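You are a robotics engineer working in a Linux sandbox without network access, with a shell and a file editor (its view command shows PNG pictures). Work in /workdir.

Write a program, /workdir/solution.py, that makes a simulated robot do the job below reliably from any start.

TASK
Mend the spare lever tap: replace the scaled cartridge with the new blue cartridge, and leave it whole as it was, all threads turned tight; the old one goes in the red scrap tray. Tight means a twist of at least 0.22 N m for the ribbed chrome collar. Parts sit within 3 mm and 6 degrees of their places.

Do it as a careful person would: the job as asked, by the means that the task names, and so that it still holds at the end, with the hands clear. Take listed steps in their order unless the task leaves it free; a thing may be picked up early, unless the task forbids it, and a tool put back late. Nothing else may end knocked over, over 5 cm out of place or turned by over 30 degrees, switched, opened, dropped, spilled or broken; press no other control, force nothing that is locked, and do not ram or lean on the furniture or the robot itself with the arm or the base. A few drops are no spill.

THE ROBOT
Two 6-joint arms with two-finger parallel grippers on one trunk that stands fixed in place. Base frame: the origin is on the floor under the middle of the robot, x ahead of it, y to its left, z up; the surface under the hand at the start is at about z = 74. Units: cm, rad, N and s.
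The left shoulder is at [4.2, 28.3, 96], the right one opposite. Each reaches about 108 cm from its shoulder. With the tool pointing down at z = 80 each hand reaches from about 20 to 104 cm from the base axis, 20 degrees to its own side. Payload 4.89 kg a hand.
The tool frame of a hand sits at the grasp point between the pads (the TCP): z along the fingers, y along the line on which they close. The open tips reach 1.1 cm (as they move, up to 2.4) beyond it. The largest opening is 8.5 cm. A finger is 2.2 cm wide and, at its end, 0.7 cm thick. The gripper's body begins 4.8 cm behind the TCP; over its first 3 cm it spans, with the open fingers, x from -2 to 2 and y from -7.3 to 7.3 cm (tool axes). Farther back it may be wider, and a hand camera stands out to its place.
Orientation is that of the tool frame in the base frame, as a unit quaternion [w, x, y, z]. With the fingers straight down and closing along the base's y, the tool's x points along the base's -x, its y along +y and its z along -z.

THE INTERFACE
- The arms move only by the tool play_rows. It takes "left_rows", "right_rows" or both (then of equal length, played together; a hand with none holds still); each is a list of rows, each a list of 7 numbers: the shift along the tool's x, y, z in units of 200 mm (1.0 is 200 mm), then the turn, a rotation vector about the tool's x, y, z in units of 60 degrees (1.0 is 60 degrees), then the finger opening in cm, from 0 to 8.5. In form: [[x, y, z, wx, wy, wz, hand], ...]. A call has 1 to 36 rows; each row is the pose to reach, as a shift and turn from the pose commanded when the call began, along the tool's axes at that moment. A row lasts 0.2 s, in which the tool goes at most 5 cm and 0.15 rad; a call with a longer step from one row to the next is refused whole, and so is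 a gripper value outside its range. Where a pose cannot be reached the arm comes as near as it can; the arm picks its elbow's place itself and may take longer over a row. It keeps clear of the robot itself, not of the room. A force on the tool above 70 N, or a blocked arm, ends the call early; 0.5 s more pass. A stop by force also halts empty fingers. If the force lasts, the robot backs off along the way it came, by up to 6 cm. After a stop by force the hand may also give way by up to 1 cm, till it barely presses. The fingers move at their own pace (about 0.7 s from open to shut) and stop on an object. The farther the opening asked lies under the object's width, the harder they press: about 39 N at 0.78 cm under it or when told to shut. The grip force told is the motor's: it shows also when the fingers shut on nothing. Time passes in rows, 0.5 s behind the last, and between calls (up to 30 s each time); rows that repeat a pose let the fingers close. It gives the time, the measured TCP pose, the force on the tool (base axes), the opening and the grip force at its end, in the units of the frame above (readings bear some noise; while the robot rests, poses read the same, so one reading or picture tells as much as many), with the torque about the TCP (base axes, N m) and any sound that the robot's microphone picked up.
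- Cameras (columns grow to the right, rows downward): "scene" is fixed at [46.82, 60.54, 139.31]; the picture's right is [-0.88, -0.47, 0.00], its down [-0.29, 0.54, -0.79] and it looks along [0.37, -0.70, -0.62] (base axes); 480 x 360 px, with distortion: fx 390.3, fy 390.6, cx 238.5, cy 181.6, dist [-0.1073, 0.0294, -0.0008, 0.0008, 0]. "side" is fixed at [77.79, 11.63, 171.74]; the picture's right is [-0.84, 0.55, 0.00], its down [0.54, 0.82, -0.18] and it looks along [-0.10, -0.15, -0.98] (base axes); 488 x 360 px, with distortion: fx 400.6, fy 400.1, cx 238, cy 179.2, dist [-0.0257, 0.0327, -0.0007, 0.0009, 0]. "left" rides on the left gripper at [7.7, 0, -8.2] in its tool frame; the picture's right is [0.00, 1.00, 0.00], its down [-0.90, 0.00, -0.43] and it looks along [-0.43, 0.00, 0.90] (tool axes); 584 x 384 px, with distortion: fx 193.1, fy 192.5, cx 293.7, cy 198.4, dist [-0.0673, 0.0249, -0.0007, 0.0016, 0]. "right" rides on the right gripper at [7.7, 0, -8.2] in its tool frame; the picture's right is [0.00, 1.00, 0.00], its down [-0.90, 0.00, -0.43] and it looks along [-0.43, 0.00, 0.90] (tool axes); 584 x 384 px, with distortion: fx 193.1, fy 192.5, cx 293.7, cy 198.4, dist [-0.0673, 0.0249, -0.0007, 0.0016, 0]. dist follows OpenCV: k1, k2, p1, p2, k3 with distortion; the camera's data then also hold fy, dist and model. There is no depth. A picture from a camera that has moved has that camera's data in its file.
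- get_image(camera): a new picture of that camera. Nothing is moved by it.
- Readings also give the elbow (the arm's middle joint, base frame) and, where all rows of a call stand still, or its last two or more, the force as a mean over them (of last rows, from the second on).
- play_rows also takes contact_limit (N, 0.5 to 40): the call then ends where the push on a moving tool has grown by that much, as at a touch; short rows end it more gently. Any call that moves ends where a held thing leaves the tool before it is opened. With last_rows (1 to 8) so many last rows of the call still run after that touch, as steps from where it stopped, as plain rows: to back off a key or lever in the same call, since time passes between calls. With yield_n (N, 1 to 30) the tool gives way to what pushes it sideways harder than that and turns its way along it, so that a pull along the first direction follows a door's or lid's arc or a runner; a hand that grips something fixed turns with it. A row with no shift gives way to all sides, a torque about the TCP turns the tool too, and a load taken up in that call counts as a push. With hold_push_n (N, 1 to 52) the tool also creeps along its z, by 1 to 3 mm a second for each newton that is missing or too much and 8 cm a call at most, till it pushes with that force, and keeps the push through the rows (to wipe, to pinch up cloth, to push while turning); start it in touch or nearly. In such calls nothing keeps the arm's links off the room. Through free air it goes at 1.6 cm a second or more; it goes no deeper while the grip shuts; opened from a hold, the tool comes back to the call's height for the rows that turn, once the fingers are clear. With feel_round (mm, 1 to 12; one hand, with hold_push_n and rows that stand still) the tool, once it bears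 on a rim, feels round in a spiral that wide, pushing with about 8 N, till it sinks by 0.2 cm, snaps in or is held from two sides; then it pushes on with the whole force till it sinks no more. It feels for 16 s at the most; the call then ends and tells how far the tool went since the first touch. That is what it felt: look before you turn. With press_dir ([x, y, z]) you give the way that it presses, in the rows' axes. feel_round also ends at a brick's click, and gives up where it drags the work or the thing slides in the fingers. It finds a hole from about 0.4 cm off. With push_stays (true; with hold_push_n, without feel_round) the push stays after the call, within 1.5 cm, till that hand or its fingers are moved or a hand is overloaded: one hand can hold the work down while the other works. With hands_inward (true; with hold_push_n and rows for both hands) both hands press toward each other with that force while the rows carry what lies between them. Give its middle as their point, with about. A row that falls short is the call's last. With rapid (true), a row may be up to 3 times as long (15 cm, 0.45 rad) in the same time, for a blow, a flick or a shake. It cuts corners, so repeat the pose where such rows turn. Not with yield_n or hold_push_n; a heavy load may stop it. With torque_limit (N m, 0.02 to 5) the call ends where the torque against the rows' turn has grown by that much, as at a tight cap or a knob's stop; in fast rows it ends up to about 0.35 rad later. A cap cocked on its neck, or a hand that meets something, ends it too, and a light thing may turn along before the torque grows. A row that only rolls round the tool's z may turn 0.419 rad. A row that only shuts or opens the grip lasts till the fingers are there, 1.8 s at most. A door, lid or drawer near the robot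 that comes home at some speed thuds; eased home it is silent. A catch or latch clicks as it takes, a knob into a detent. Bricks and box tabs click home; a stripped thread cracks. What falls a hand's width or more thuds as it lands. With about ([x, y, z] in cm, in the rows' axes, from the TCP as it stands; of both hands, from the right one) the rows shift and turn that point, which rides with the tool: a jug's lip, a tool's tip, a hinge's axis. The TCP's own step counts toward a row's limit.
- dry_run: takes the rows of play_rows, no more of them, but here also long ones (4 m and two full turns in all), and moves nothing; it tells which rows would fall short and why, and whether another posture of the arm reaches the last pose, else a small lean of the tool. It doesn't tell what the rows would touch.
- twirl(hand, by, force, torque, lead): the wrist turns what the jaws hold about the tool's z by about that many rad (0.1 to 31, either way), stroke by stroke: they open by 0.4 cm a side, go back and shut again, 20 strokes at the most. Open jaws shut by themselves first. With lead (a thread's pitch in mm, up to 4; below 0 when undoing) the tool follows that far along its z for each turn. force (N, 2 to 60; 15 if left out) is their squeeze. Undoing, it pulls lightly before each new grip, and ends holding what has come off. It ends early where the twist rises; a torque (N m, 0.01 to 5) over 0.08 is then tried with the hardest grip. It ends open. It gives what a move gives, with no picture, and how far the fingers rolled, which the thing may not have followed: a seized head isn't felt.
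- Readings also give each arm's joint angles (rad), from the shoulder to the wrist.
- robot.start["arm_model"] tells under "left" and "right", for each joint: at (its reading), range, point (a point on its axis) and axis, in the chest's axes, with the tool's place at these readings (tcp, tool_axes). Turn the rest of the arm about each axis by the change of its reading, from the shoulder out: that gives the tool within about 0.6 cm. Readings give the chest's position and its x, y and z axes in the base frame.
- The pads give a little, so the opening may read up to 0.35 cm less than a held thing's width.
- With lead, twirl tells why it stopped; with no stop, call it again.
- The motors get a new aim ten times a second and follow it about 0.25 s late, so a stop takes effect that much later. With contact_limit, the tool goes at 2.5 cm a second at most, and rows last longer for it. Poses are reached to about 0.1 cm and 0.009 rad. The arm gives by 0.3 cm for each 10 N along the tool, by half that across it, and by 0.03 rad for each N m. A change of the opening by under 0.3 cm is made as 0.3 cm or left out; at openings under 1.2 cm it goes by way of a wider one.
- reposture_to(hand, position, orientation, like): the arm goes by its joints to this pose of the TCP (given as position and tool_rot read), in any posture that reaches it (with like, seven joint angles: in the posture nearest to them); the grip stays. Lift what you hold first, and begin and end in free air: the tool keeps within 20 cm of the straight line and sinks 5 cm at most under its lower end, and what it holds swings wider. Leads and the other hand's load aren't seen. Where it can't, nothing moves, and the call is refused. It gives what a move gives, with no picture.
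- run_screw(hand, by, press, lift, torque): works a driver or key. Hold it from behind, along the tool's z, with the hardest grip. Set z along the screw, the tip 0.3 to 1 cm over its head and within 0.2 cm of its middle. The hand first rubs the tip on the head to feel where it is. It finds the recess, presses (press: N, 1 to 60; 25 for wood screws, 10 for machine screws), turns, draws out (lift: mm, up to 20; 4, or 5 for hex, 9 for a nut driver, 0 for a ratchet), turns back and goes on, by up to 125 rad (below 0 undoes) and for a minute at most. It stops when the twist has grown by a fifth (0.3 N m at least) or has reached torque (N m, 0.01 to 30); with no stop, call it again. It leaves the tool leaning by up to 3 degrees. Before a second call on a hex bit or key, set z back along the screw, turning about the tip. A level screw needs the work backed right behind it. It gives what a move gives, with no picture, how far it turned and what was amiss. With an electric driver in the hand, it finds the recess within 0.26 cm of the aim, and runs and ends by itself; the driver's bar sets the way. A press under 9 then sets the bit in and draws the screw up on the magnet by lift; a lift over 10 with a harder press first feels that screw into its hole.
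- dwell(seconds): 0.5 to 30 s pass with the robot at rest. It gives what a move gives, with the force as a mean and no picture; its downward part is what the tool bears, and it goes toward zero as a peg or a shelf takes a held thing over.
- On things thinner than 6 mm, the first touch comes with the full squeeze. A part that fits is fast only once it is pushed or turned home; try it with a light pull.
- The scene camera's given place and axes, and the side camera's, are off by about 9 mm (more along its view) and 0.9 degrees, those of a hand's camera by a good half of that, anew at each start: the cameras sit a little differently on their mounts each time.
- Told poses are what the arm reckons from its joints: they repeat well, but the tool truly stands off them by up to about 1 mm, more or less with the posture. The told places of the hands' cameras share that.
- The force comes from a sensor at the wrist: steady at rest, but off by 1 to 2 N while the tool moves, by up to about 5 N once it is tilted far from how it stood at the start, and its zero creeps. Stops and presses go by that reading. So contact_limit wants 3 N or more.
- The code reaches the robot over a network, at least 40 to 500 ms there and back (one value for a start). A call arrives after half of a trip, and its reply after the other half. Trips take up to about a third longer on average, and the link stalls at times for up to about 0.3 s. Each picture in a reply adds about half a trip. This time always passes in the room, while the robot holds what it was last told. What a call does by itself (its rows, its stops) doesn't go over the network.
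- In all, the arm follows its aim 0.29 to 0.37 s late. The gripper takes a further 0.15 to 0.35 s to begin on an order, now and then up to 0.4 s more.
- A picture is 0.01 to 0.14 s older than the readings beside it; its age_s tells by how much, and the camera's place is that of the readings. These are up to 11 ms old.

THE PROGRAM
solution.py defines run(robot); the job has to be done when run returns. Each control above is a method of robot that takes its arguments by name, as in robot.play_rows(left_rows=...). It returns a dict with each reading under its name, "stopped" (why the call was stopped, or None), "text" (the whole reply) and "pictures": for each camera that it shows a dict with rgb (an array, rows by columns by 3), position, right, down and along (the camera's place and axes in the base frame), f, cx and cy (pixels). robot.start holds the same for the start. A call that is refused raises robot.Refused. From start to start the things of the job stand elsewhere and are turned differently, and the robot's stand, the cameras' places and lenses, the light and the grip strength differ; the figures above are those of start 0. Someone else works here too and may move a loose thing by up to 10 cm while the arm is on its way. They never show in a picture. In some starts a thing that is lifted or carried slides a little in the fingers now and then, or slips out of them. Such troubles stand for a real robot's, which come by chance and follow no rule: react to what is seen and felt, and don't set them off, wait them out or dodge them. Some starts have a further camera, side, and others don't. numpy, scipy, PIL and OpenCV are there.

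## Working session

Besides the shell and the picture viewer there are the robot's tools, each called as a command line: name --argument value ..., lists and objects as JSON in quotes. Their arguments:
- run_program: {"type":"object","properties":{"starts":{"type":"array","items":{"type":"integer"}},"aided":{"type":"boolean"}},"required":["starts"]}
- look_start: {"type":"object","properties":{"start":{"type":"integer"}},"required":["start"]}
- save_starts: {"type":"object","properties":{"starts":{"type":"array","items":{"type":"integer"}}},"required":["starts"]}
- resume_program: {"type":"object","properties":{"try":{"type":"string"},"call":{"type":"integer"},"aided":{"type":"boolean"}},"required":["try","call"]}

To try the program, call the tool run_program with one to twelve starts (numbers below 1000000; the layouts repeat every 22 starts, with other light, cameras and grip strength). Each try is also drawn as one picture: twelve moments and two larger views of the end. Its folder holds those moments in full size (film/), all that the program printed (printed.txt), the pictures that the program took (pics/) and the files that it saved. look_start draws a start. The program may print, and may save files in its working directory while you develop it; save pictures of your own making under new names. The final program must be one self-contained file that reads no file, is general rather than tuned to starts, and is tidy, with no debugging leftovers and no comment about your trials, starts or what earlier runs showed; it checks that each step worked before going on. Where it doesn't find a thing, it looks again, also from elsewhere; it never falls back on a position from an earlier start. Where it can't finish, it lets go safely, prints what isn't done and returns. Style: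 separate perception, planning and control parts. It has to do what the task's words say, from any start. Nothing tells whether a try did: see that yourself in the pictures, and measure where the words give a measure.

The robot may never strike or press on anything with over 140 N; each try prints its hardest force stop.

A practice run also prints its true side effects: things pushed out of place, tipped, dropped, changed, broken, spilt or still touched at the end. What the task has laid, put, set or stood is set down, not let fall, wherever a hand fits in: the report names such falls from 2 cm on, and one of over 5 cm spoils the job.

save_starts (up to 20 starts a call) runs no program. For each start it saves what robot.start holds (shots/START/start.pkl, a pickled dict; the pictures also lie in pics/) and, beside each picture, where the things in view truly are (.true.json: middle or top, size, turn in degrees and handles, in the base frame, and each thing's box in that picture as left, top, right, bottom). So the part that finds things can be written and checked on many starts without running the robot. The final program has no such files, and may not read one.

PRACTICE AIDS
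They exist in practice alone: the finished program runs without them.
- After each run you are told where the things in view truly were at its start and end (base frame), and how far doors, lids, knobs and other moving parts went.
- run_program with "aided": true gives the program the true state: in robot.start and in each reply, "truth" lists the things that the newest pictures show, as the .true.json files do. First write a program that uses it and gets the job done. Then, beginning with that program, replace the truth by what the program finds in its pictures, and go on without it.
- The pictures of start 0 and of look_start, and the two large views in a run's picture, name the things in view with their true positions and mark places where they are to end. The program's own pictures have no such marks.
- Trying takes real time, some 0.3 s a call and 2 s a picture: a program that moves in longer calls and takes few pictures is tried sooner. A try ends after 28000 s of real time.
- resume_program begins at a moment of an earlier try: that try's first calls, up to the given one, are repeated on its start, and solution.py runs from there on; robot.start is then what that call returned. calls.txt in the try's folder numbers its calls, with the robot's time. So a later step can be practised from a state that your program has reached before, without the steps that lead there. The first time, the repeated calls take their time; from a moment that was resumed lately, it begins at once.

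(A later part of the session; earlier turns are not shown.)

```bash
cd /workdir; cat src/b_shape.py src/b_find.py
```

```text
def rounded(corners, radius, spacing):
    """Points and outward normals along a closed counter-clockwise polygon whose corners are rounded.

    A corner may carry its own radius as a third number.
    """
    arcs = []
    for before, corner, after in zip([corners[-1], *corners], corners, [*corners[1:], corners[0]]):
        size = corner[2] if len(corner) > 2 else radius
        a, b = unit(np.subtract(corner[:2], before[:2])), unit(np.subtract(after[:2], corner[:2]))
        bend = np.arctan2(a[0] * b[1] - a[1] * b[0], a @ b)
        angles = np.arctan2(-a[0], a[1]) + np.linspace(0, bend, 2 + int(abs(bend) * max(7, size / spacing)))
        fan = np.column_stack([np.cos(angles), np.sin(angles)])
        start = corner[:2] - a * size * np.tan(abs(bend) / 2)
        arcs.append((start + np.sign(bend) * size * (fan - fan[0]), fan))
    points, normals = [], []
    for (arc, fan), (following, _) in zip(arcs, arcs[1:] + arcs[:1]):
        count = int(np.linalg.norm(following[0] - arc[-1]) / spacing)
        points += [arc, np.linspace(arc[-1], following[0], count + 2)[1:-1]]
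        normals += [fan, np.tile(fan[-1], (count, 1))]
    return np.vstack(points), np.vstack(normals)


class Turned:
    """A body of revolution about z, from its counter-clockwise profile in radius and height."""

    def __init__(self, profile):
        flat, normal = rounded(profile, 0.05, 0.12)
        keep = flat[:, 0] > 0.1
        angles = np.linspace(0, 2 * np.pi, 97, endpoint=False)[:, None]
        self.points, self.normals = (
            np.dstack(np.broadcast_arrays(v[:, 0] * np.cos(angles), v[:, 0] * np.sin(angles), v[:, 1]))
            for v in (flat[keep], normal[keep]))
        section = np.zeros((400, 200), np.uint8)
        for side in (1, -1):
            cv2.fillPoly(section, [np.round((flat * (side, 1) + 0.4) * 50).astype(np.int32)], 1)
        self.section = cv2.erode(section, np.ones((5, 5), np.uint8)) > 0

    def holds(self, points):
        r = np.minimum(np.hypot(points[..., 0], points[..., 1]) + 0.4, 3.9)
        z = np.clip(points[..., 2] + 0.4, 0, 7.9)
        return self.section[(z * 50 + 0.5).astype(int), (r * 50 + 0.5).astype(int)]


class Bar:
    """A bar with rounded edges that runs from one (x, z) to another and tapers by `taper` on one flank."""

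    def __init__(self, start, end, half, taper=0.0, edge=0.1):
        dx, dz = np.subtract(end, start)
        T = pose((start[0], 0, start[1]), (0, np.arctan2(dx, dz), 0))
        self.frame, self.half, self.length, self.taper = inverse(T), np.array(half), np.hypot(dx, dz), taper
        x, y = half
        section, around = rounded([(x, -y), (x, y), (-x, y), (-x, -y)], edge, 0.15)
        side, normal = rounded([(-1, 0), (0, 0), (0, self.length), (-1, self.length)], edge, 0.15)
        keep = (side[:, 0] > -min(half)) & (normal[:, 0] >= -1e-6)
        side, normal = side[keep], normal[keep]
        flat = section[:, None] + np.maximum(side[:, :1], -edge) * around[:, None]
        flat = flat * (1 + np.minimum(side[:, :1] + edge, 0) / min(half))
        flat[..., 0] += (flat[..., 0] > 0) * taper * (1 - side[:, 1] / self.length)
        self.points = apply(T, np.dstack([flat, np.broadcast_to(side[:, 1], flat.shape[:2])]))
        self.normals = np.dstack([normal[:, :1] * around[:, None], np.broadcast_to(normal[:, 1], flat.shape[:2])])
        self.normals = self.normals @ T[:3, :3].T

    def holds(self, points):
        x, y, z = np.moveaxis(apply(self.frame, points), -1, 0)
        thick, wide = self.half - 0.05
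        return ((-thick < x) & (x < thick + self.taper * (1 - z / self.length)) & (np.abs(y) < wide)
                & (0.05 < z) & (z < self.length - 0.05))


def circle(middle, radius, face=1):
    """A circle on an up-facing or down-facing face: its points, their outward directions and the face's normal."""
    angles = np.linspace(0, 2 * np.pi, max(16, int(radius * 40)), endpoint=False)
    out = np.column_stack([np.cos(angles), np.sin(angles), 0 * angles])
    return np.array(middle) + radius * out, out, np.tile(face * UP, (len(out), 1))


def stroke(start, end, face=1):
    """A straight line on such a face."""
    along = np.subtract(end, start)
    points = np.linspace(start, end, int(np.linalg.norm(along) / 0.08))
    return points, np.tile(unit(np.cross(along, UP)), (len(points), 1)), np.tile(face * UP, (len(points), 1))


class Shape:
    """A part as the camera sees it: its surface, and the lines that show on its faces."""

    def __init__(self, bodies, marks):
        self.bodies = bodies
        points = np.vstack([body.points.reshape(-1, 3) for body in bodies])
        normals = np.vstack([body.normals.reshape(-1, 3) for body in bodies])
        areas = np.concatenate([np.linalg.norm(np.cross(*np.gradient(body.points, axis=(0, 1))), axis=-1).ravel()
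                                for body in bodies])
        bare = ~self.holds(points)
        self.points, self.normals = points[bare], normals[bare]
        self.marks = [np.vstack(field) for field in zip(*marks)]
        order = np.random.default_rng(0).permutation(bare.sum())
        total = np.cumsum(areas[bare][order])
        patches = order[np.searchsorted(total, (np.arange(320) + 0.5) / 320 * total[-1])]
        self.patches, self.patch_normals = self.points[patches], self.normals[patches]

    def holds(self, points):
        return np.any([body.holds(points) for body in self.bodies], 0)

    def in_sight(self, points, eye):
        """Whether the part itself leaves the points visible from an eye, all in its frame."""
        steps = 0.15 * 1.2 ** np.arange(23)
        return ~self.holds(points[:, None] + steps[:, None] * unit(eye - points)[:, None]).any(1)

    def outline(self, view, T):
        """Points in the part's frame at which its picture has edges, their pixels and the edges' normals."""
        eye = apply(inverse(T), view.eye)
        facing = np.abs(np.sum(self.normals * unit(eye - self.points), 1))
        rim = np.flatnonzero(facing < 0.1)
        rim = rim[np.argsort(facing[rim])]
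        marks, outward, faces = self.marks
        shown = np.sum(faces * unit(eye - marks), 1) > 0.15
        points = np.vstack([self.points[rim], marks[shown]])
        tangents = np.vstack([unit(np.cross(self.normals[rim], eye - self.points[rim])), np.cross(UP, outward[shown])])
        visible = self.in_sight(points, eye)
        pixels, across = outline_in(view, apply(T, points[visible]), tangents[visible] @ T[:3, :3].T)
        _, first = np.unique(np.round(pixels / 2) @ (1, 4096), return_index=True)
        return points[visible][first], pixels[first], across[first]


def make_shapes():
    cartridge = Shape(
        [Turned([(0, 0), (1.74, 0, 0.14), (1.74, 3.43, 0.14), (1.285, 3.43), (1.285, 4.61), (0, 4.61)]),
         Bar((0, 4.4), (0, 6.42), (0.45, 0.45), edge=0.08)],
        [circle((0, 0, 3.43), 1.3), circle((0, 0, 4.61), 1.27), *(circle(dot, 0.31) for dot in NECK_DOTS)])
    collar = Shape(
        [Turned([(2.15, 0), (2.47, 0), (2.47, 1.0, 1.0), (2.38, 2.3, 1.0), (2.02, 2.72, 0.8), (1.48, 2.92, 0.2),
                 (1.36, 2.92), (1.36, 2.06), (2.15, 2.06)])],
        [circle((0, 0, 2.92), 1.36), circle((0, 0, 0), 2.15, -1), circle((0, 0, 0), 2.45, -1)])
    socket = [(0.5, 0.5, 0), (-0.5, 0.5, 0), (-0.5, -0.5, 0), (0.5, -0.5, 0)]
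    lever = Shape(
        [Turned([(0, 0), (2.05, 0), (2.05, 2.28, 0.88), (1.0, 2.97, 1.5), (0, 3.07)]),
         Bar((1.0, 2.18), (3.4, 2.62), (0.19, 0.865), 0.3), Bar((3.3, 2.6), (8.75, 2.89), (0.19, 0.865), 0.25)],
        [stroke((8.58, -0.715, 3.08), (8.58, 0.715, 3.08)), circle((0, 0, 0), 2.03, -1),
         *(stroke(a, b, -1) for a, b in zip(socket, socket[1:] + socket[:1])),
         *(stroke((x0, y, z0), (x1, y, z1)) for y in (-0.715, 0.715)
           for x0, z0, x1, z1 in ((2.0, 2.57, 3.3, 2.79), (3.3, 2.79, 8.58, 3.08)))])
    return {OLD: cartridge, NEW: cartridge, COLLAR: collar, LEVER: lever}


SHAPES = make_shapes()


def edges_near(view, pixels, across, reach):
    """Offsets and strengths (0 to 1) of the edges that cross short lines through the pixels."""
    steps = np.arange(-reach - 1, reach + 1.1, 0.5)
    along = across[:, ::-1] * (1, -1)
    lines = pixels[:, None] + steps[:, None] * across[:, None]
    profile = sum(sample(view.rgb, lines + side * along[:, None]) for side in (-1.2, 0, 1.2)) / 3
    change = profile[:, 2:] - profile[:, :-2]
    level = profile[:, 1:-1].mean(-1)
    grey = change.mean(-1)
    size = np.sqrt(grey ** 2 + 2 * np.sum((change - grey[..., None]) ** 2, -1))
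    before, middle, after = size[:, :-2], size[:, 1:-1], size[:, 2:]
    offsets = steps[2:-2] + 0.25 * (before - after) / np.minimum(before - 2 * middle + after, -1e-6)
    contrast = np.maximum(middle - 1.5, 0) / level[:, 1:-1]
    strengths = (middle > before) & (middle >= after)
    return np.clip(offsets, -reach - 1, reach + 1), strengths * contrast ** 2 / (contrast ** 2 + 0.05 ** 2)


def agreement(offsets, strengths, width):
    """For each line: the edge's offset as the near edges make it likely, and the trust in it."""
    weights = strengths * np.exp(-0.5 * (offsets / width) ** 2)
    total = weights.sum(1)
    return np.sum(weights * offsets, 1) / np.maximum(total, 1e-9), total / (total + 0.25)


def moved(T, frame, motion):
    """A pose after a shift and a turn that are given in another frame."""
    return frame @ pose(motion[:3], motion[3:]) @ inverse(frame) @ T


def open_outline(shape, view, T, solids):
    """The stretches of a part's outline that neither the hand nor other things hide."""
    points, pixels, across = shape.outline(view, T)
    points = apply(T, points)
    keep = view.shows(pixels - 1.5 * across) & view.shows(pixels + 1.5 * across)
    sight = points[:, None] + (0.1 * 1.35 ** np.arange(17))[:, None] * unit(view.eye - points)[:, None]
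    for solid in solids:
        keep &= solid.distance(sight).min(1) > 0
    return points[keep], pixels[keep], across[keep]


def pixel_motion(view, points, frame):
    """How the pixels of points move with each shift along and each turn about a frame's axes."""
    pixels = view.project(points)
    return np.stack([(view.project(apply(moved(np.eye(4), frame, 1e-4 * motion), points)) - pixels) / 1e-4
                     for motion in np.eye(6)], -1)


def refine(shape, views, T, frame, spread, solids=(), widths=(2.5, 1.7, 1.2, 0.9, 0.7, 0.7)):
    """Lay a part's outline on the edges in the pictures.

    `spread` tells how far it may have shifted along and turned about the axes of `frame`.
    Returns the pose and the share of the outline that the pictures bear out.
    """
    motion, stiffness, share = np.zeros(6), np.diag(1 / np.square(spread)), 0.0
    for width in widths:
        slopes, offsets, strengths = [], [], []
        for view in views:
            points, pixels, across = open_outline(shape, view, moved(T, frame, motion), solids)
            slopes.append(np.einsum("ni,nik->nk", across, pixel_motion(view, points, frame @ shift(*motion[:3]))))
            for store, values in zip((offsets, strengths), edges_near(view, pixels, across, np.ceil(2.5 * width))):
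                store.append(values)
        slopes, offsets, strengths = np.vstack(slopes), np.vstack(offsets), np.vstack(strengths)
        if len(slopes) < 20:
            return T, 0.0
        step = np.zeros(6)
        for _ in range(5):
            rest, trust = agreement(offsets - (slopes @ step)[:, None], strengths, width)
            weighted = slopes.T * (0.4 * trust)
            step += np.linalg.solve(weighted @ slopes + stiffness, weighted @ rest - stiffness @ (motion + step))
        motion += step
        share = np.max(strengths * np.exp(-0.5 * ((offsets - (slopes @ step)[:, None]) / 0.7) ** 2), 1).mean()
    return moved(T, frame, motion), float(share)


def bar_between(start, end, half):
    """A bar in the x-z plane from one (x, z) to another."""
    dx, dz = np.subtract(end, start)
    return Bar(pose((start[0], 0, start[1]), (0, np.arctan2(dx, dz), 0)), half, np.hypot(dx, dz), 0.12)


def make_shapes():
    cartridge = Shape(
        [Turned([(0, 0), (1.74, 0, 0.14), (1.74, 3.43, 0.14), (1.285, 3.43), (1.285, 4.61), (0, 4.61)]),
         Bar(shift(z=4.4), (0.45, 0.45), 2.02, 0.08)],
        [circle((0, 0, 3.43), 1.3), circle((0, 0, 4.61), 1.27), *(circle(dot, 0.31) for dot in NECK_DOTS)])
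    collar = Shape(
        [Turned([(2.15, 0), (2.47, 0), (2.47, 1.0, 1.0), (2.38, 2.3, 1.0), (2.02, 2.72, 0.8), (1.48, 2.92, 0.2),
                 (1.36, 2.92), (1.36, 2.06), (2.15, 2.06)])],
        [circle((0, 0, 2.92), 1.36, inward=True)])
    lever = Shape(
        [Turned([(0, 0), (2.05, 0), (2.05, 2.28, 0.88), (1.0, 2.97, 1.5), (0, 3.07)]),
         bar_between((1.0, 2.18), (3.4, 2.62), (0.19, 0.865)), bar_between((3.3, 2.6), (8.75, 2.89), (0.19, 0.865))],
        [stroke((8.58, -0.715, 3.08), (8.58, 0.715, 3.08), (1, 0, 0)),
         *(stroke((x0, side * 0.715, z0), (x1, side * 0.715, z1), (0, side, 0)) for side in (-1, 1)
           for x0, z0, x1, z1 in ((2.0, 2.57, 3.3, 2.79), (3.3, 2.79, 8.58, 3.08)))])
    return {"old cartridge": cartridge, "new cartridge": cartridge, "collar": collar, "lever": lever}


def outline_scores(shape, view, T, frame, motions, solids):
    """How well the picture's edges bear out a part's outline after each of many small motions."""
    points, pixels, across = open_outline(shape, view, T, solids)
    if len(points) < 20:
        return np.zeros(len(motions))
    soft = cv2.GaussianBlur(np.log(view.rgb), (0, 0), 1.0)
    slopes = [cv2.Sobel(soft, cv2.CV_32F, *order, scale=1 / 8) for order in ((1, 0), (0, 1))]
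    places = pixels + np.einsum("nik,mk->mni", pixel_motion(view, points, frame), motions)
    right, down = (sample(slope, places) for slope in slopes)
    crossing = np.sum((right * across[:, :1] + down * across[:, 1:]) ** 2, -1)
    return np.mean(crossing ** 2 / (np.sum(right ** 2 + down ** 2, -1) + 0.03 ** 2) / (crossing + 1e-9), 1)


def spin_by_dots(shape, views, T):
    """A cartridge's pose turned about its axis till its two dots match, and how clearly they do (0 to 1)."""
    angles = rad(np.arange(0, 360, 3))
    patch = np.vstack([circle((0, 0, 0), 0.17)[0][::2], [(0, 0, 0)]])
    scores = np.zeros(len(angles))
    for view, (dot, feature) in itertools.product(views, zip(NECK_DOTS, (redness, blueness))):
        points = np.array([apply(turn(z=angle), dot + patch) for angle in angles])
        colour, seen = colour_map(view, apply(T, points))
        seen &= shape.in_sight(points.reshape(-1, 3), apply(inverse(T), view.eye)).reshape(seen.shape)
        scores += np.mean(seen * (feature(colour) - 0.15), 1) / len(views)
    scores = ndimage.gaussian_filter1d(scores, 1.5, mode="wrap")
    return T @ turn(z=angles[np.argmax(scores)]), float(scores.max())


def find_held(shape, view, tool, expected, solids):
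    """Pose of a part between the jaws, which may have slid and swung there, and the share of its outline seen."""
    steady = refine(shape, [view], expected, tool, (0.03, 0.04, 0.03, 0.004, 0.004, 0.02), solids, (1.0, 0.7, 0.7))
    motions = np.array([(x, 0, z, 0, swing, 0) for x in np.arange(-1.2, 1.21, 0.12)
                        for z in np.arange(-0.6, 1.81, 0.12) for swing in np.arange(-0.24, 0.25, 0.06)])
    scores = outline_scores(shape, view, expected, tool, motions, solids)
    trials = [np.zeros(6)]
    for _ in range(3):
        trials.append(motions[np.argmax(scores)])
        scores[np.abs((motions - trials[-1]) / (0.3, 1, 0.3, 1, 0.13, 1)).max(1) < 1] = 0
    slid = max((refine(shape, [view], moved(expected, tool, motion), tool, (0.3, 0.05, 0.3, 0.015, 0.06, 0.06),
                       solids, (1.7, 1.2, 0.9, 0.7, 0.7)) for motion in trials), key=lambda fit: fit[1])
    return slid if slid[1] > steady[1] + 0.04 else steady


def smooth_level(light, region):
    """Lightness that a plain region would have all over, were nothing lying on it."""
    light, region = light[::4, ::4], region[::4, ::4]
    weight = region.astype(np.float32)
    level = np.full_like(light, np.median(light[region]) if region.any() else 0)
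    for tolerance in (0.35, 0.2, 0.15):
        weight = (region * np.exp(-((light - level) / tolerance) ** 2) + 1e-6).astype(np.float32)
        level = cv2.GaussianBlur(light * weight, (0, 0), 6) / cv2.GaussianBlur(weight, (0, 0), 6)
    return level


def signs_of(name, view, bench):
    """For each pixel, how far it speaks for (1) or against (-1) a part: for its own colour, and for grey."""
    rows, columns = view.hidden.shape
    colour = cv2.GaussianBlur(view.colour, (0, 0), 0.8)
    board = view.cover(Solid(bench.board, (*np.negative(BOARD_HALF), -0.1), (*BOARD_HALF, 0)).corners())
    table = ~view.cover(Solid(bench.board, (*np.negative(BOARD_HALF), -1.1), (*BOARD_HALF, 0)).corners(0.2))
    plate = view.cover(Solid(bench.tap, *PLATE).corners(0.15))
    tray = view.cover(Solid(bench.tray, (*np.negative(TRAY_HALF), 0), (*TRAY_HALF, TRAY_RIM)).corners(0.2))
    unknown = view.hidden > 0
    for solid in bench.solids(("floor", "plate", "tray", name)):
        unknown |= view.cover(solid.corners(0.15))

    def off(tint):
        return ramp(np.hypot(colour[..., 1] - tint[0], colour[..., 2] - tint[1]), 0.05, 0.11)

    def stands_out(region, low, high):
        level = cv2.resize(smooth_level(colour[..., 0], region & ~unknown), (columns, rows))
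        return ramp(np.abs(colour[..., 0] - level), low, high)

    grey = np.where(board, np.maximum(off(BOARD_TINT), stands_out(board & ~plate & ~tray, 0.35, 0.65)), 0.5)
    grey = np.where(table, stands_out(table, 0.12, 0.35), grey)
    grey = np.where(plate, np.minimum(off(PLATE_TINT), off(BOARD_TINT)), np.where(tray, off(BOARD_TINT), grey))
    grey = grey * (1 - redness(colour)) * (1 - blueness(colour)) * (1 - tan(colour))
    own = {NEW: blueness(colour), OLD: tan(colour)}.get(name, grey)
    return [np.where(unknown, 0, 2 * sign - 1).astype(np.float32) for sign in (own, own if name == OLD else grey)]


def cover_scores(name, views, signs, poses):
    """How well the part at each of many poses covers the pixels that speak for it."""
    shape = SHAPES[name]
    points = np.einsum("nij,kj->nki", poses[:, :3, :3], shape.patches) + poses[:, None, :3, 3]
    normals = np.einsum("nij,kj->nki", poses[:, :3, :3], shape.patch_normals)
    total = 0
    for view, (own, grey) in zip(views, signs):
        back = unit(view.eye - points)
        facing = np.maximum(np.sum(normals * back, -1), 0)
        pixels = view.project(points)
        value = sample(own, pixels)
        if name == NEW:
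            value = np.where(shape.patches[:, 2] > 3.5, 0.4 * sample(grey, pixels), value)
        elif name != OLD:
            mirrors_floor = 2 * facing * normals[..., 2] - back[..., 2] < -0.1
            value = np.where(mirrors_floor, 0.35 * value + 0.25, value)
        total = total + 4 * np.mean(facing * value * np.all((pixels > 0) & (pixels < view.size), -1), 1)
    return total / len(views)


def likely_places(views, signs, bench, near, reach):
    """Points on the bench or the spout over which the pictures hold most signs of a part, best first."""
    flat = grid_on(shift(*near[:2]), (-reach, -reach), (reach, reach), 0.6)
    flat[..., 2] = bench.floor(flat)
    on_spout = within(bench.tap, flat, (2, -2), (12, 2))
    places = []
    for points, allowed in ((flat, bench.on_board(flat, -16)), (flat * (1, 1, 0) + (0, 0, BOARD_Z + SPOUT[1][2]), on_spout)):
        value = np.mean([sample(np.maximum(own, 0), view.project(points + 2.2 * UP))
                         for view, (own, _) in zip(views, signs)], 0)
        value = cv2.GaussianBlur(value.astype(np.float32), (0, 0), 2.5) * allowed
        peaks = (value == ndimage.maximum_filter(value, 7)) & (value > 0.12)
        places += zip(value[peaks], points[peaks])
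    return [point for _, point in sorted(places, key=lambda place: -place[0])]


def rough_poses(name, views, signs, place):
    """The best covering poses of a part around a place, for each way in which it may lie."""
    rng = np.random.default_rng(1)
    middle = shift(*MIDDLE[name])
    found = []
    for rest in RESTS[name]:
        rest = shift(*-apply(rest, MIDDLE[name])[:2]) @ rest
        is_round = name != LEVER and abs(rest[2, 2]) > 0.9
        yaws = [0] if is_round else np.arange(20) * np.pi / 10
        backs = (0, 2.5, 5) if name == LEVER else (0,)
        starts = np.array([pose(place + (x, y, 0), (0, 0, yaw)) @ shift(-back) @ rest for yaw in yaws
                           for back in backs for x, y in itertools.product((-1, 0, 1), repeat=2)])
        scores = cover_scores(name, views, signs, starts)
        for _ in range(1 if is_round else 2):
            T = starts[np.argmax(scores)]
            scores[np.einsum("nij,ij->n", starts[:, :3, :3], T[:3, :3]) > 1.5] = -np.inf
            pivot = placed(np.eye(4), (T @ middle)[:3, 3])
            motion = np.zeros(6)
            for size in (1.0, 0.8, 0.6, 0.45, 0.3, 0.2):
                motions = motion + size * rng.normal(size=(70, 6)) * (0.7, 0.7, 0.4, 0.15, 0.15, 0.15)
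                steps = np.tile(np.eye(4), (len(motions), 1, 1))
                steps[:, :3, :3], steps[:, :3, 3] = Rotation.from_rotvec(motions[:, 3:]).as_matrix(), motions[:, :3]
                values = cover_scores(name, views, signs, pivot @ steps @ inverse(pivot) @ T)
                values -= np.square(motions[:, 2:5]) @ (0.03, 0.3, 0.3)
                motion = motions[np.argsort(-values)[:7]].mean(0)
            found.append((values.max(), moved(T, pivot, motion)))
    return found


def settle_on(name, views, bench, T):
    """Fit a loose part from a rough pose; returns the pose and the share of its outline seen."""
    shape, solids = SHAPES[name], bench.solids(("floor", name))
    pivot = placed(np.eye(4), apply(T, MIDDLE[name]))
    fits = [refine(shape, views, T, pivot, (0.6, 0.6, 0.4 if len(views) > 1 else 0.1, 0.12, 0.12, 0.15), solids)]
    for rest in RESTS[name]:
        up = T[:3, :3] @ rest[2, :3]
        if up[2] > 0.93:
            flat = pivot @ turn(*-lean_of(up)) @ inverse(pivot) @ T
            flat[2, 3] = bench.floor(pivot[:3, 3]) + rest[2, 3]
            lean = 0.08 if name in (OLD, NEW) and rest is RESTS[name][0] else 0.008
            T_flat, share = refine(shape, views, flat, pivot, (0.6, 0.6, 0.05, lean, lean, 0.15), solids)
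            fits.append((T_flat, share + 0.02))
    T, share = max(fits, key=lambda fit: fit[1])
    if name in (OLD, NEW):
        return refine(shape, views, spin_by_dots(shape, views, T)[0], pivot, (0.2, 0.2, 0.05, 0.04, 0.04, 0.1),
                      solids, (1.2, 0.9, 0.7))
    return T, share


def find_loose(name, views, bench, near, reach):
    """Search the pictures for a part that lies about; returns its pose, the outline's share and its cover."""
    signs = [signs_of(name, view, bench) for view in views]
    rough = [found for place in likely_places(views, signs, bench, near, reach)[:4]
             for found in rough_poses(name, views, signs, place)]
    rough.sort(key=lambda found: -found[0])
    best = None, 0.0, 0.0
    for value, T in rough[:7]:
        if value > 0.5 * rough[0][0]:
            T, share = settle_on(name, views, bench, T)
            cover = float(cover_scores(name, views, signs, T[None])[0])
            if share + 0.3 * cover > best[1] + 0.3 * best[2]:
                best = T, share, cover
    return best
```

```bash
cd /workdir; cat src/c_plan.py src/d_control.py
```

```text
# ============================================================================
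# Planning
# ============================================================================

class Kinematics:
    """Reach and link positions of one arm, from the robot's own arm model."""

    def __init__(self, start, side):
        model = start["arm_model"][side]
        points = np.array(model["point"]) + start["chest position"]
        across = unit(np.array(model["axis"][1]))
        outward = unit(np.array(model["axis"][5]))
        tcp = np.array(model["tcp"]) + start["chest position"]
        tool_z = unit(np.array(model["tool_axes"][2]))

        def in_plane(v):
            return float(np.linalg.norm(v - across * (v @ across)))

        self.shoulder = points[0]
        self.upper = in_plane(points[3] - points[1])
        self.fore = in_plane(points[4] - points[3])
        self.offset = float((points[5] - points[0]) @ across)
        self.wrist = abs(float((points[6] - points[5]) @ outward))
        self.hand = float((tcp - points[5]) @ tool_z)
        self.roll_limit = model["range"][6][1] - 0.08

    def solve(self, poses):
        """Spare reach, wrist roll, heading of the arm and its joints' places for an array of poses."""
        poses = np.asarray(poses).reshape(-1, 4, 4)
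        x, z = poses[:, :3, 0], poses[:, :3, 2]
        outer = poses[:, :3, 3] - self.hand * z
        d = outer - self.shoulder
        radius = np.maximum(np.hypot(d[:, 0], d[:, 1]), abs(self.offset) + 1)
        heading = np.arctan2(d[:, 1], d[:, 0]) - np.arcsin(self.offset / radius)
        ahead = np.stack([np.cos(heading), np.sin(heading), 0 * heading], 1)
        across = np.cross(UP, ahead)
        link = np.cross(z, across)
        regular = np.linalg.norm(link, axis=1)
        link = unit(link)
        inner = outer - self.wrist * link
        end = inner - self.offset * across
        r, h = np.sum((end - self.shoulder) * ahead, 1), end[:, 2] - self.shoulder[2]
        span = np.hypot(r, h)
        cosine = (self.upper ** 2 + span ** 2 - self.fore ** 2) / (2 * self.upper * span)
        rise = np.arctan2(h, r) + np.arccos(np.clip(cosine, -1, 1))
        elbow = self.shoulder + self.upper * (np.cos(rise)[:, None] * ahead + np.sin(rise)[:, None] * UP)
        roll = np.arctan2(np.sum(np.cross(-link, x) * z, 1), np.sum(-link * x, 1))
        spare = np.minimum(self.upper + self.fore - span, span - 28)
        spare = np.where((np.abs(roll) < self.roll_limit) & (regular > 0.4), spare, -10)
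        return dict(spare=spare, roll=roll, heading=heading, outer=outer, inner=inner, end=end, elbow=elbow)

    def spare(self, poses):
        return float(self.solve(poses)["spare"].min())

    def heading(self, position):
        return float(self.solve(tool_pose(position, 0))["heading"][0])

    def rolled(self, position, roll, tilt=0.0):
        """Pose with the given wrist roll, the fingers leaning away from the shoulder by `tilt`."""
        heading = self.heading(position)
        lean = -tilt * np.array([-np.sin(heading), np.cos(heading), 0])
        return tool_pose(position, heading + np.pi - roll, lean)

    def between(self, A, B, step, angle):
        """Poses from A (left out) to B that turn the way the wrist can."""
        leans, yaws = [], []
        for T, state in zip((A, B), self.solve([A, B])["heading"]):
            upright = T @ FLIP
            leans.append(lean_of(upright[:3, 2]))
            yaws.append(state + np.pi + wrap(yaw_of(upright) - state - np.pi))
        distance, swing = gap(A, B)
        if swing < 0.5 and abs(yaws[1] - yaws[0]) > 5.5 and self.solve([A, B])["roll"].prod() > 0:
            yaws[1] = yaws[0] + wrap(yaws[1] - yaws[0])
        swing = np.linalg.norm(leans[1] - leans[0]) + abs(yaws[1] - yaws[0])
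        count = int(max(1, np.ceil(distance / step), np.ceil(swing / angle)))
        s = np.arange(1, count + 1)[:, None] / count
        rotation = (Rotation.from_rotvec(leans[0] + s * (leans[1] - leans[0]))
                    * Rotation.from_rotvec((yaws[0] + s * (yaws[1] - yaws[0])) * UP))
        poses = np.tile(np.eye(4), (count, 1, 1))
        poses[:, :3, :3] = rotation.as_matrix() @ FLIP[:3, :3]
        poses[:, :3, 3] = A[:3, 3] + s * (B[:3, 3] - A[:3, 3])
        return list(poses)


def hand_spheres(opening):
    """Spheres (x, y, z, radius) that cover the gripper and its camera, in the tool frame."""
    half, tip = opening / 2, finger_reach(opening)
    spheres = [(7.7, 0, -8.2, 2.4), (5.0, 0, -10.5, 2.0), (-4.8, 0, -10.0, 2.4), (-4.8, 0, -12.5, 2.4),
               (0, 0, -7.0, 2.4), (0, 0, -10.0, 4.2), (0, 0, -14.0, 4.5), (0, 0, -19.0, 5.0)]
    for side in (-1, 1):
        for x in (-0.7, 0.7):
            spheres += [(x, side * (half + 0.35), tip - 0.4, 0.45), (x, side * (half + 0.5), tip - 1.5, 0.6),
                        (x, side * (half + 0.8), tip - 2.8, 0.85)]
        spheres += [(0, side * (half + 1.3), tip - 4.6, 1.6), (0, side * (half + 1.6), tip - 6.6, 1.8),
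                    (0, side * 3.5, -7.0, 2.2)]
    return np.array(spheres, float)


def part_spheres(name):
    """Spheres that roughly fill a part, in its own frame."""
    spheres = []
    for radius, low, high in SECTIONS[name]:
        size = min(0.6, radius)
        for z in (low + size, high - size):
            spheres += [((radius - size) * np.cos(a), (radius - size) * np.sin(a), z, size)
                        for a in np.arange(8) * np.pi / 4]
    if name == "lever":
        spheres += [(x, 0, 2.4, 0.9) for x in (3.0, 4.7, 6.4, 8.0)]
    return np.array(spheres)


class Planner:
    """Finds poses and ways for one arm that are within reach and clear of the bench."""

    SPARE = 0.25

    def __init__(self, kinematics, world):
        self.kin = kinematics
        self.world = world

    def room(self, poses, opening, load=None, without=()):
        """Least distance of the arm, the hand and its load from the things, for each pose."""
        poses = np.asarray(poses).reshape(-1, 4, 4)
        spheres = hand_spheres(opening)
        if load is not None:
            name, held = load
            inside = part_spheres(name)
            spheres = np.vstack([spheres, np.column_stack([apply(held, inside[:, :3]), inside[:, 3]])])
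        centres = np.einsum("nij,kj->nki", poses[:, :3, :3], spheres[:, :3]) + poses[:, None, :3, 3]
        state = self.kin.solve(poses)
        links = [state["outer"], state["inner"]]
        links += [state["end"] + s * (state["elbow"] - state["end"]) for s in (0, 0.2, 0.4, 0.6, 0.8)]
        centres = np.concatenate([centres, np.stack(links, 1)], 1)
        radii = np.concatenate([spheres[:, 3], np.full(len(links), 6.5)])
        return np.min([(solid.distance(centres) - radii).min(1) for solid in self.world.solids(without)], 0)

    def fits(self, poses, opening, load=None, without=(), margin=0.2):
        return self.kin.spare(poses) > self.SPARE and self.room(poses, opening, load, without).min() > margin

    def way(self, start, goal, opening, load=None):
        """Corner poses of a clear way from one free pose to another, or None."""
        ends = self.room([start, goal], opening, load)
        margin = min(1.2, ends.min() - 0.15)
        low = max(start[2, 3], goal[2, 3])
        options = [[start, goal]]
        for height, back in itertools.product((0, 2, 4, 6, 9, 12, 16), (0, 4, 9, 15)):
            corners = []
            for T in (start, goal):
                heading = self.kin.heading(T[:3, 3])
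                corners.append(placed(T, (T[0, 3] - back * np.cos(heading), T[1, 3] - back * np.sin(heading),
                                          low + height)))
            options.append([start, *corners, goal])
        for corners in options:
            poses = [T for A, B in zip(corners, corners[1:]) for T in self.kin.between(A, B, 1.0, 0.12)]
            state = self.kin.solve([start] + poses)
            if state["spare"][1:].min() < min(self.SPARE, state["spare"][0]) - 0.1:
                continue
            if np.abs(np.diff(state["roll"])).max() > 1:
                continue
            travelled = np.linalg.norm(np.array(poses)[:, None, :3, 3] - [start[:3, 3], goal[:3, 3]], axis=2).min(1)
            if np.all(self.room(poses, opening, load) > np.minimum(margin + 0.25 * travelled, 1.2)):
                return corners[1:]
        return None


# ============================================================================
# Control
# ============================================================================

class Arm:
    """Moves one arm to absolute poses and keeps its latest readings."""

    GIVE = np.array([0.015, 0.015, 0.03])

    def __init__(self, robot, side):
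        self.robot = robot
        self.side = side
        self.kin = Kinematics(robot.start, side)
        self.zero = np.zeros(3)
        self.zero_torque = np.zeros(3)
        self.read(robot.start)
        self.aim = self.pose.copy()
        self.opening = min(8.5, self.width)

    def read(self, reply):
        w, x, y, z = reply[self.side + "_tool_rot"]
        self.pose = pose(reply[self.side + "_position"], Rotation.from_quat([x, y, z, w]).as_rotvec())
        self.width = reply[self.side + "_width"]
        self.raw_force = np.array(reply[self.side + "_ft_force"])
        self.raw_torque = np.array(reply[self.side + "_wrist_torque"])
        self.stopped = reply["stopped"]
        return reply

    @property
    def position(self):
        return self.pose[:3, 3].copy()

    @property
    def force(self):
        return self.raw_force - self.zero

    @property
    def torque(self):
        return self.raw_torque - self.zero_torque

    def settle(self, seconds=0.6):
        self.read(self.robot.dwell(seconds=seconds))

    def tare(self):
        """Take the wrist sensor's zero; the hand must touch nothing."""
        self.settle(1.0)
        self.zero, self.zero_torque = self.raw_force.copy(), self.raw_torque.copy()

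    def resync(self):
        """Work out the commanded pose from the reached one and the load on the tool."""
        load = self.pose[:3, :3].T @ self.force
        self.aim = self.pose @ shift(*(-self.GIVE * load * (np.linalg.norm(load) > 2.5)))

    def play(self, poses, **options):
        """Go through the poses, one a row; returns False where the call was stopped."""
        for first in range(0, len(poses), 36):
            chunk = poses[first:first + 36]
            rows = []
            for T in chunk:
                D = inverse(self.aim) @ T
                rows.append([*map(float, D[:3, 3] / 20), *map(float, rotvec_of(D) / rad(60)), float(self.opening)])
            self.read(self.robot.play_rows(**{self.side + "_rows": rows}, **options))
            self.aim = chunk[-1].copy()
            if self.stopped or "hold_push_n" in options:
                self.resync()
                return not self.stopped
        return True

    def line(self, goal, step=2.0, angle=0.13, rest=1, **options):
        return self.play(self.kin.between(self.aim, goal, step, angle) + [goal] * rest, **options)

    def glide(self, corners, step=3.0, exact=False):
        """Move through free air, and make sure of the arrival."""
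        goal = corners[-1]
        poses = [T for A, B in zip([self.aim] + corners, corners) if max(gap(A, B)) > 1e-6
                 for T in self.kin.between(A, B, step, 0.13)]
        arrived = self.play(poses + [goal])
        for _ in range(3):
            distance, angle = gap(self.pose, goal)
            if not arrived or distance > 1.5 or angle > 0.1:
                self.aim = self.pose.copy()
                raise Trouble(f"the {self.side} hand did not get to {goal[:3, 3].round(1)}")
            if distance < (0.08 if exact else 0.2) and angle < (0.008 if exact else 0.015):
                return
            self.aim = self.pose.copy()
            arrived = self.line(goal)

    def roll(self, angle, rise=0.0, step=0.35, **options):
        """Turn about the tool's z (positive is clockwise from above) while rising."""
        count = int(np.ceil(abs(angle) / step))
        poses = [self.aim @ pose((0, 0, -rise * k / count), (0, 0, angle * k / count)) for k in range(1, count + 1)]
        return self.play(poses + poses[-1:], **options)

    def touch(self, goal, limit=5.0, step=0.25):
        """Move toward the goal until something is met; returns True if it was."""
        return not self.line(goal, step=step, rest=0, contact_limit=limit)

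    def press(self, force, rows=8, **options):
        """Push straight down with the given force."""
        down = [float(v) for v in -self.aim[2, :3]]
        self.play([self.aim] * rows, hold_push_n=force, press_dir=down, **options)

    def fingers(self, opening):
        self.opening = opening
        self.play([self.aim] * 2)
        for _ in range(3):
            before = self.width
            if abs(before - opening) < 0.2:
                break
            self.settle(0.5)
            if abs(self.width - before) < 0.05:
                break

    def twirl(self, angle, **options):
        reply = self.read(self.robot.twirl(hand=self.side, by=angle, **options))
        self.aim = self.pose.copy()
        self.opening = min(8.5, self.width)
        return reply

    def picture(self):
        return self.robot.get_image(camera=self.side)["pictures"][self.side]
```

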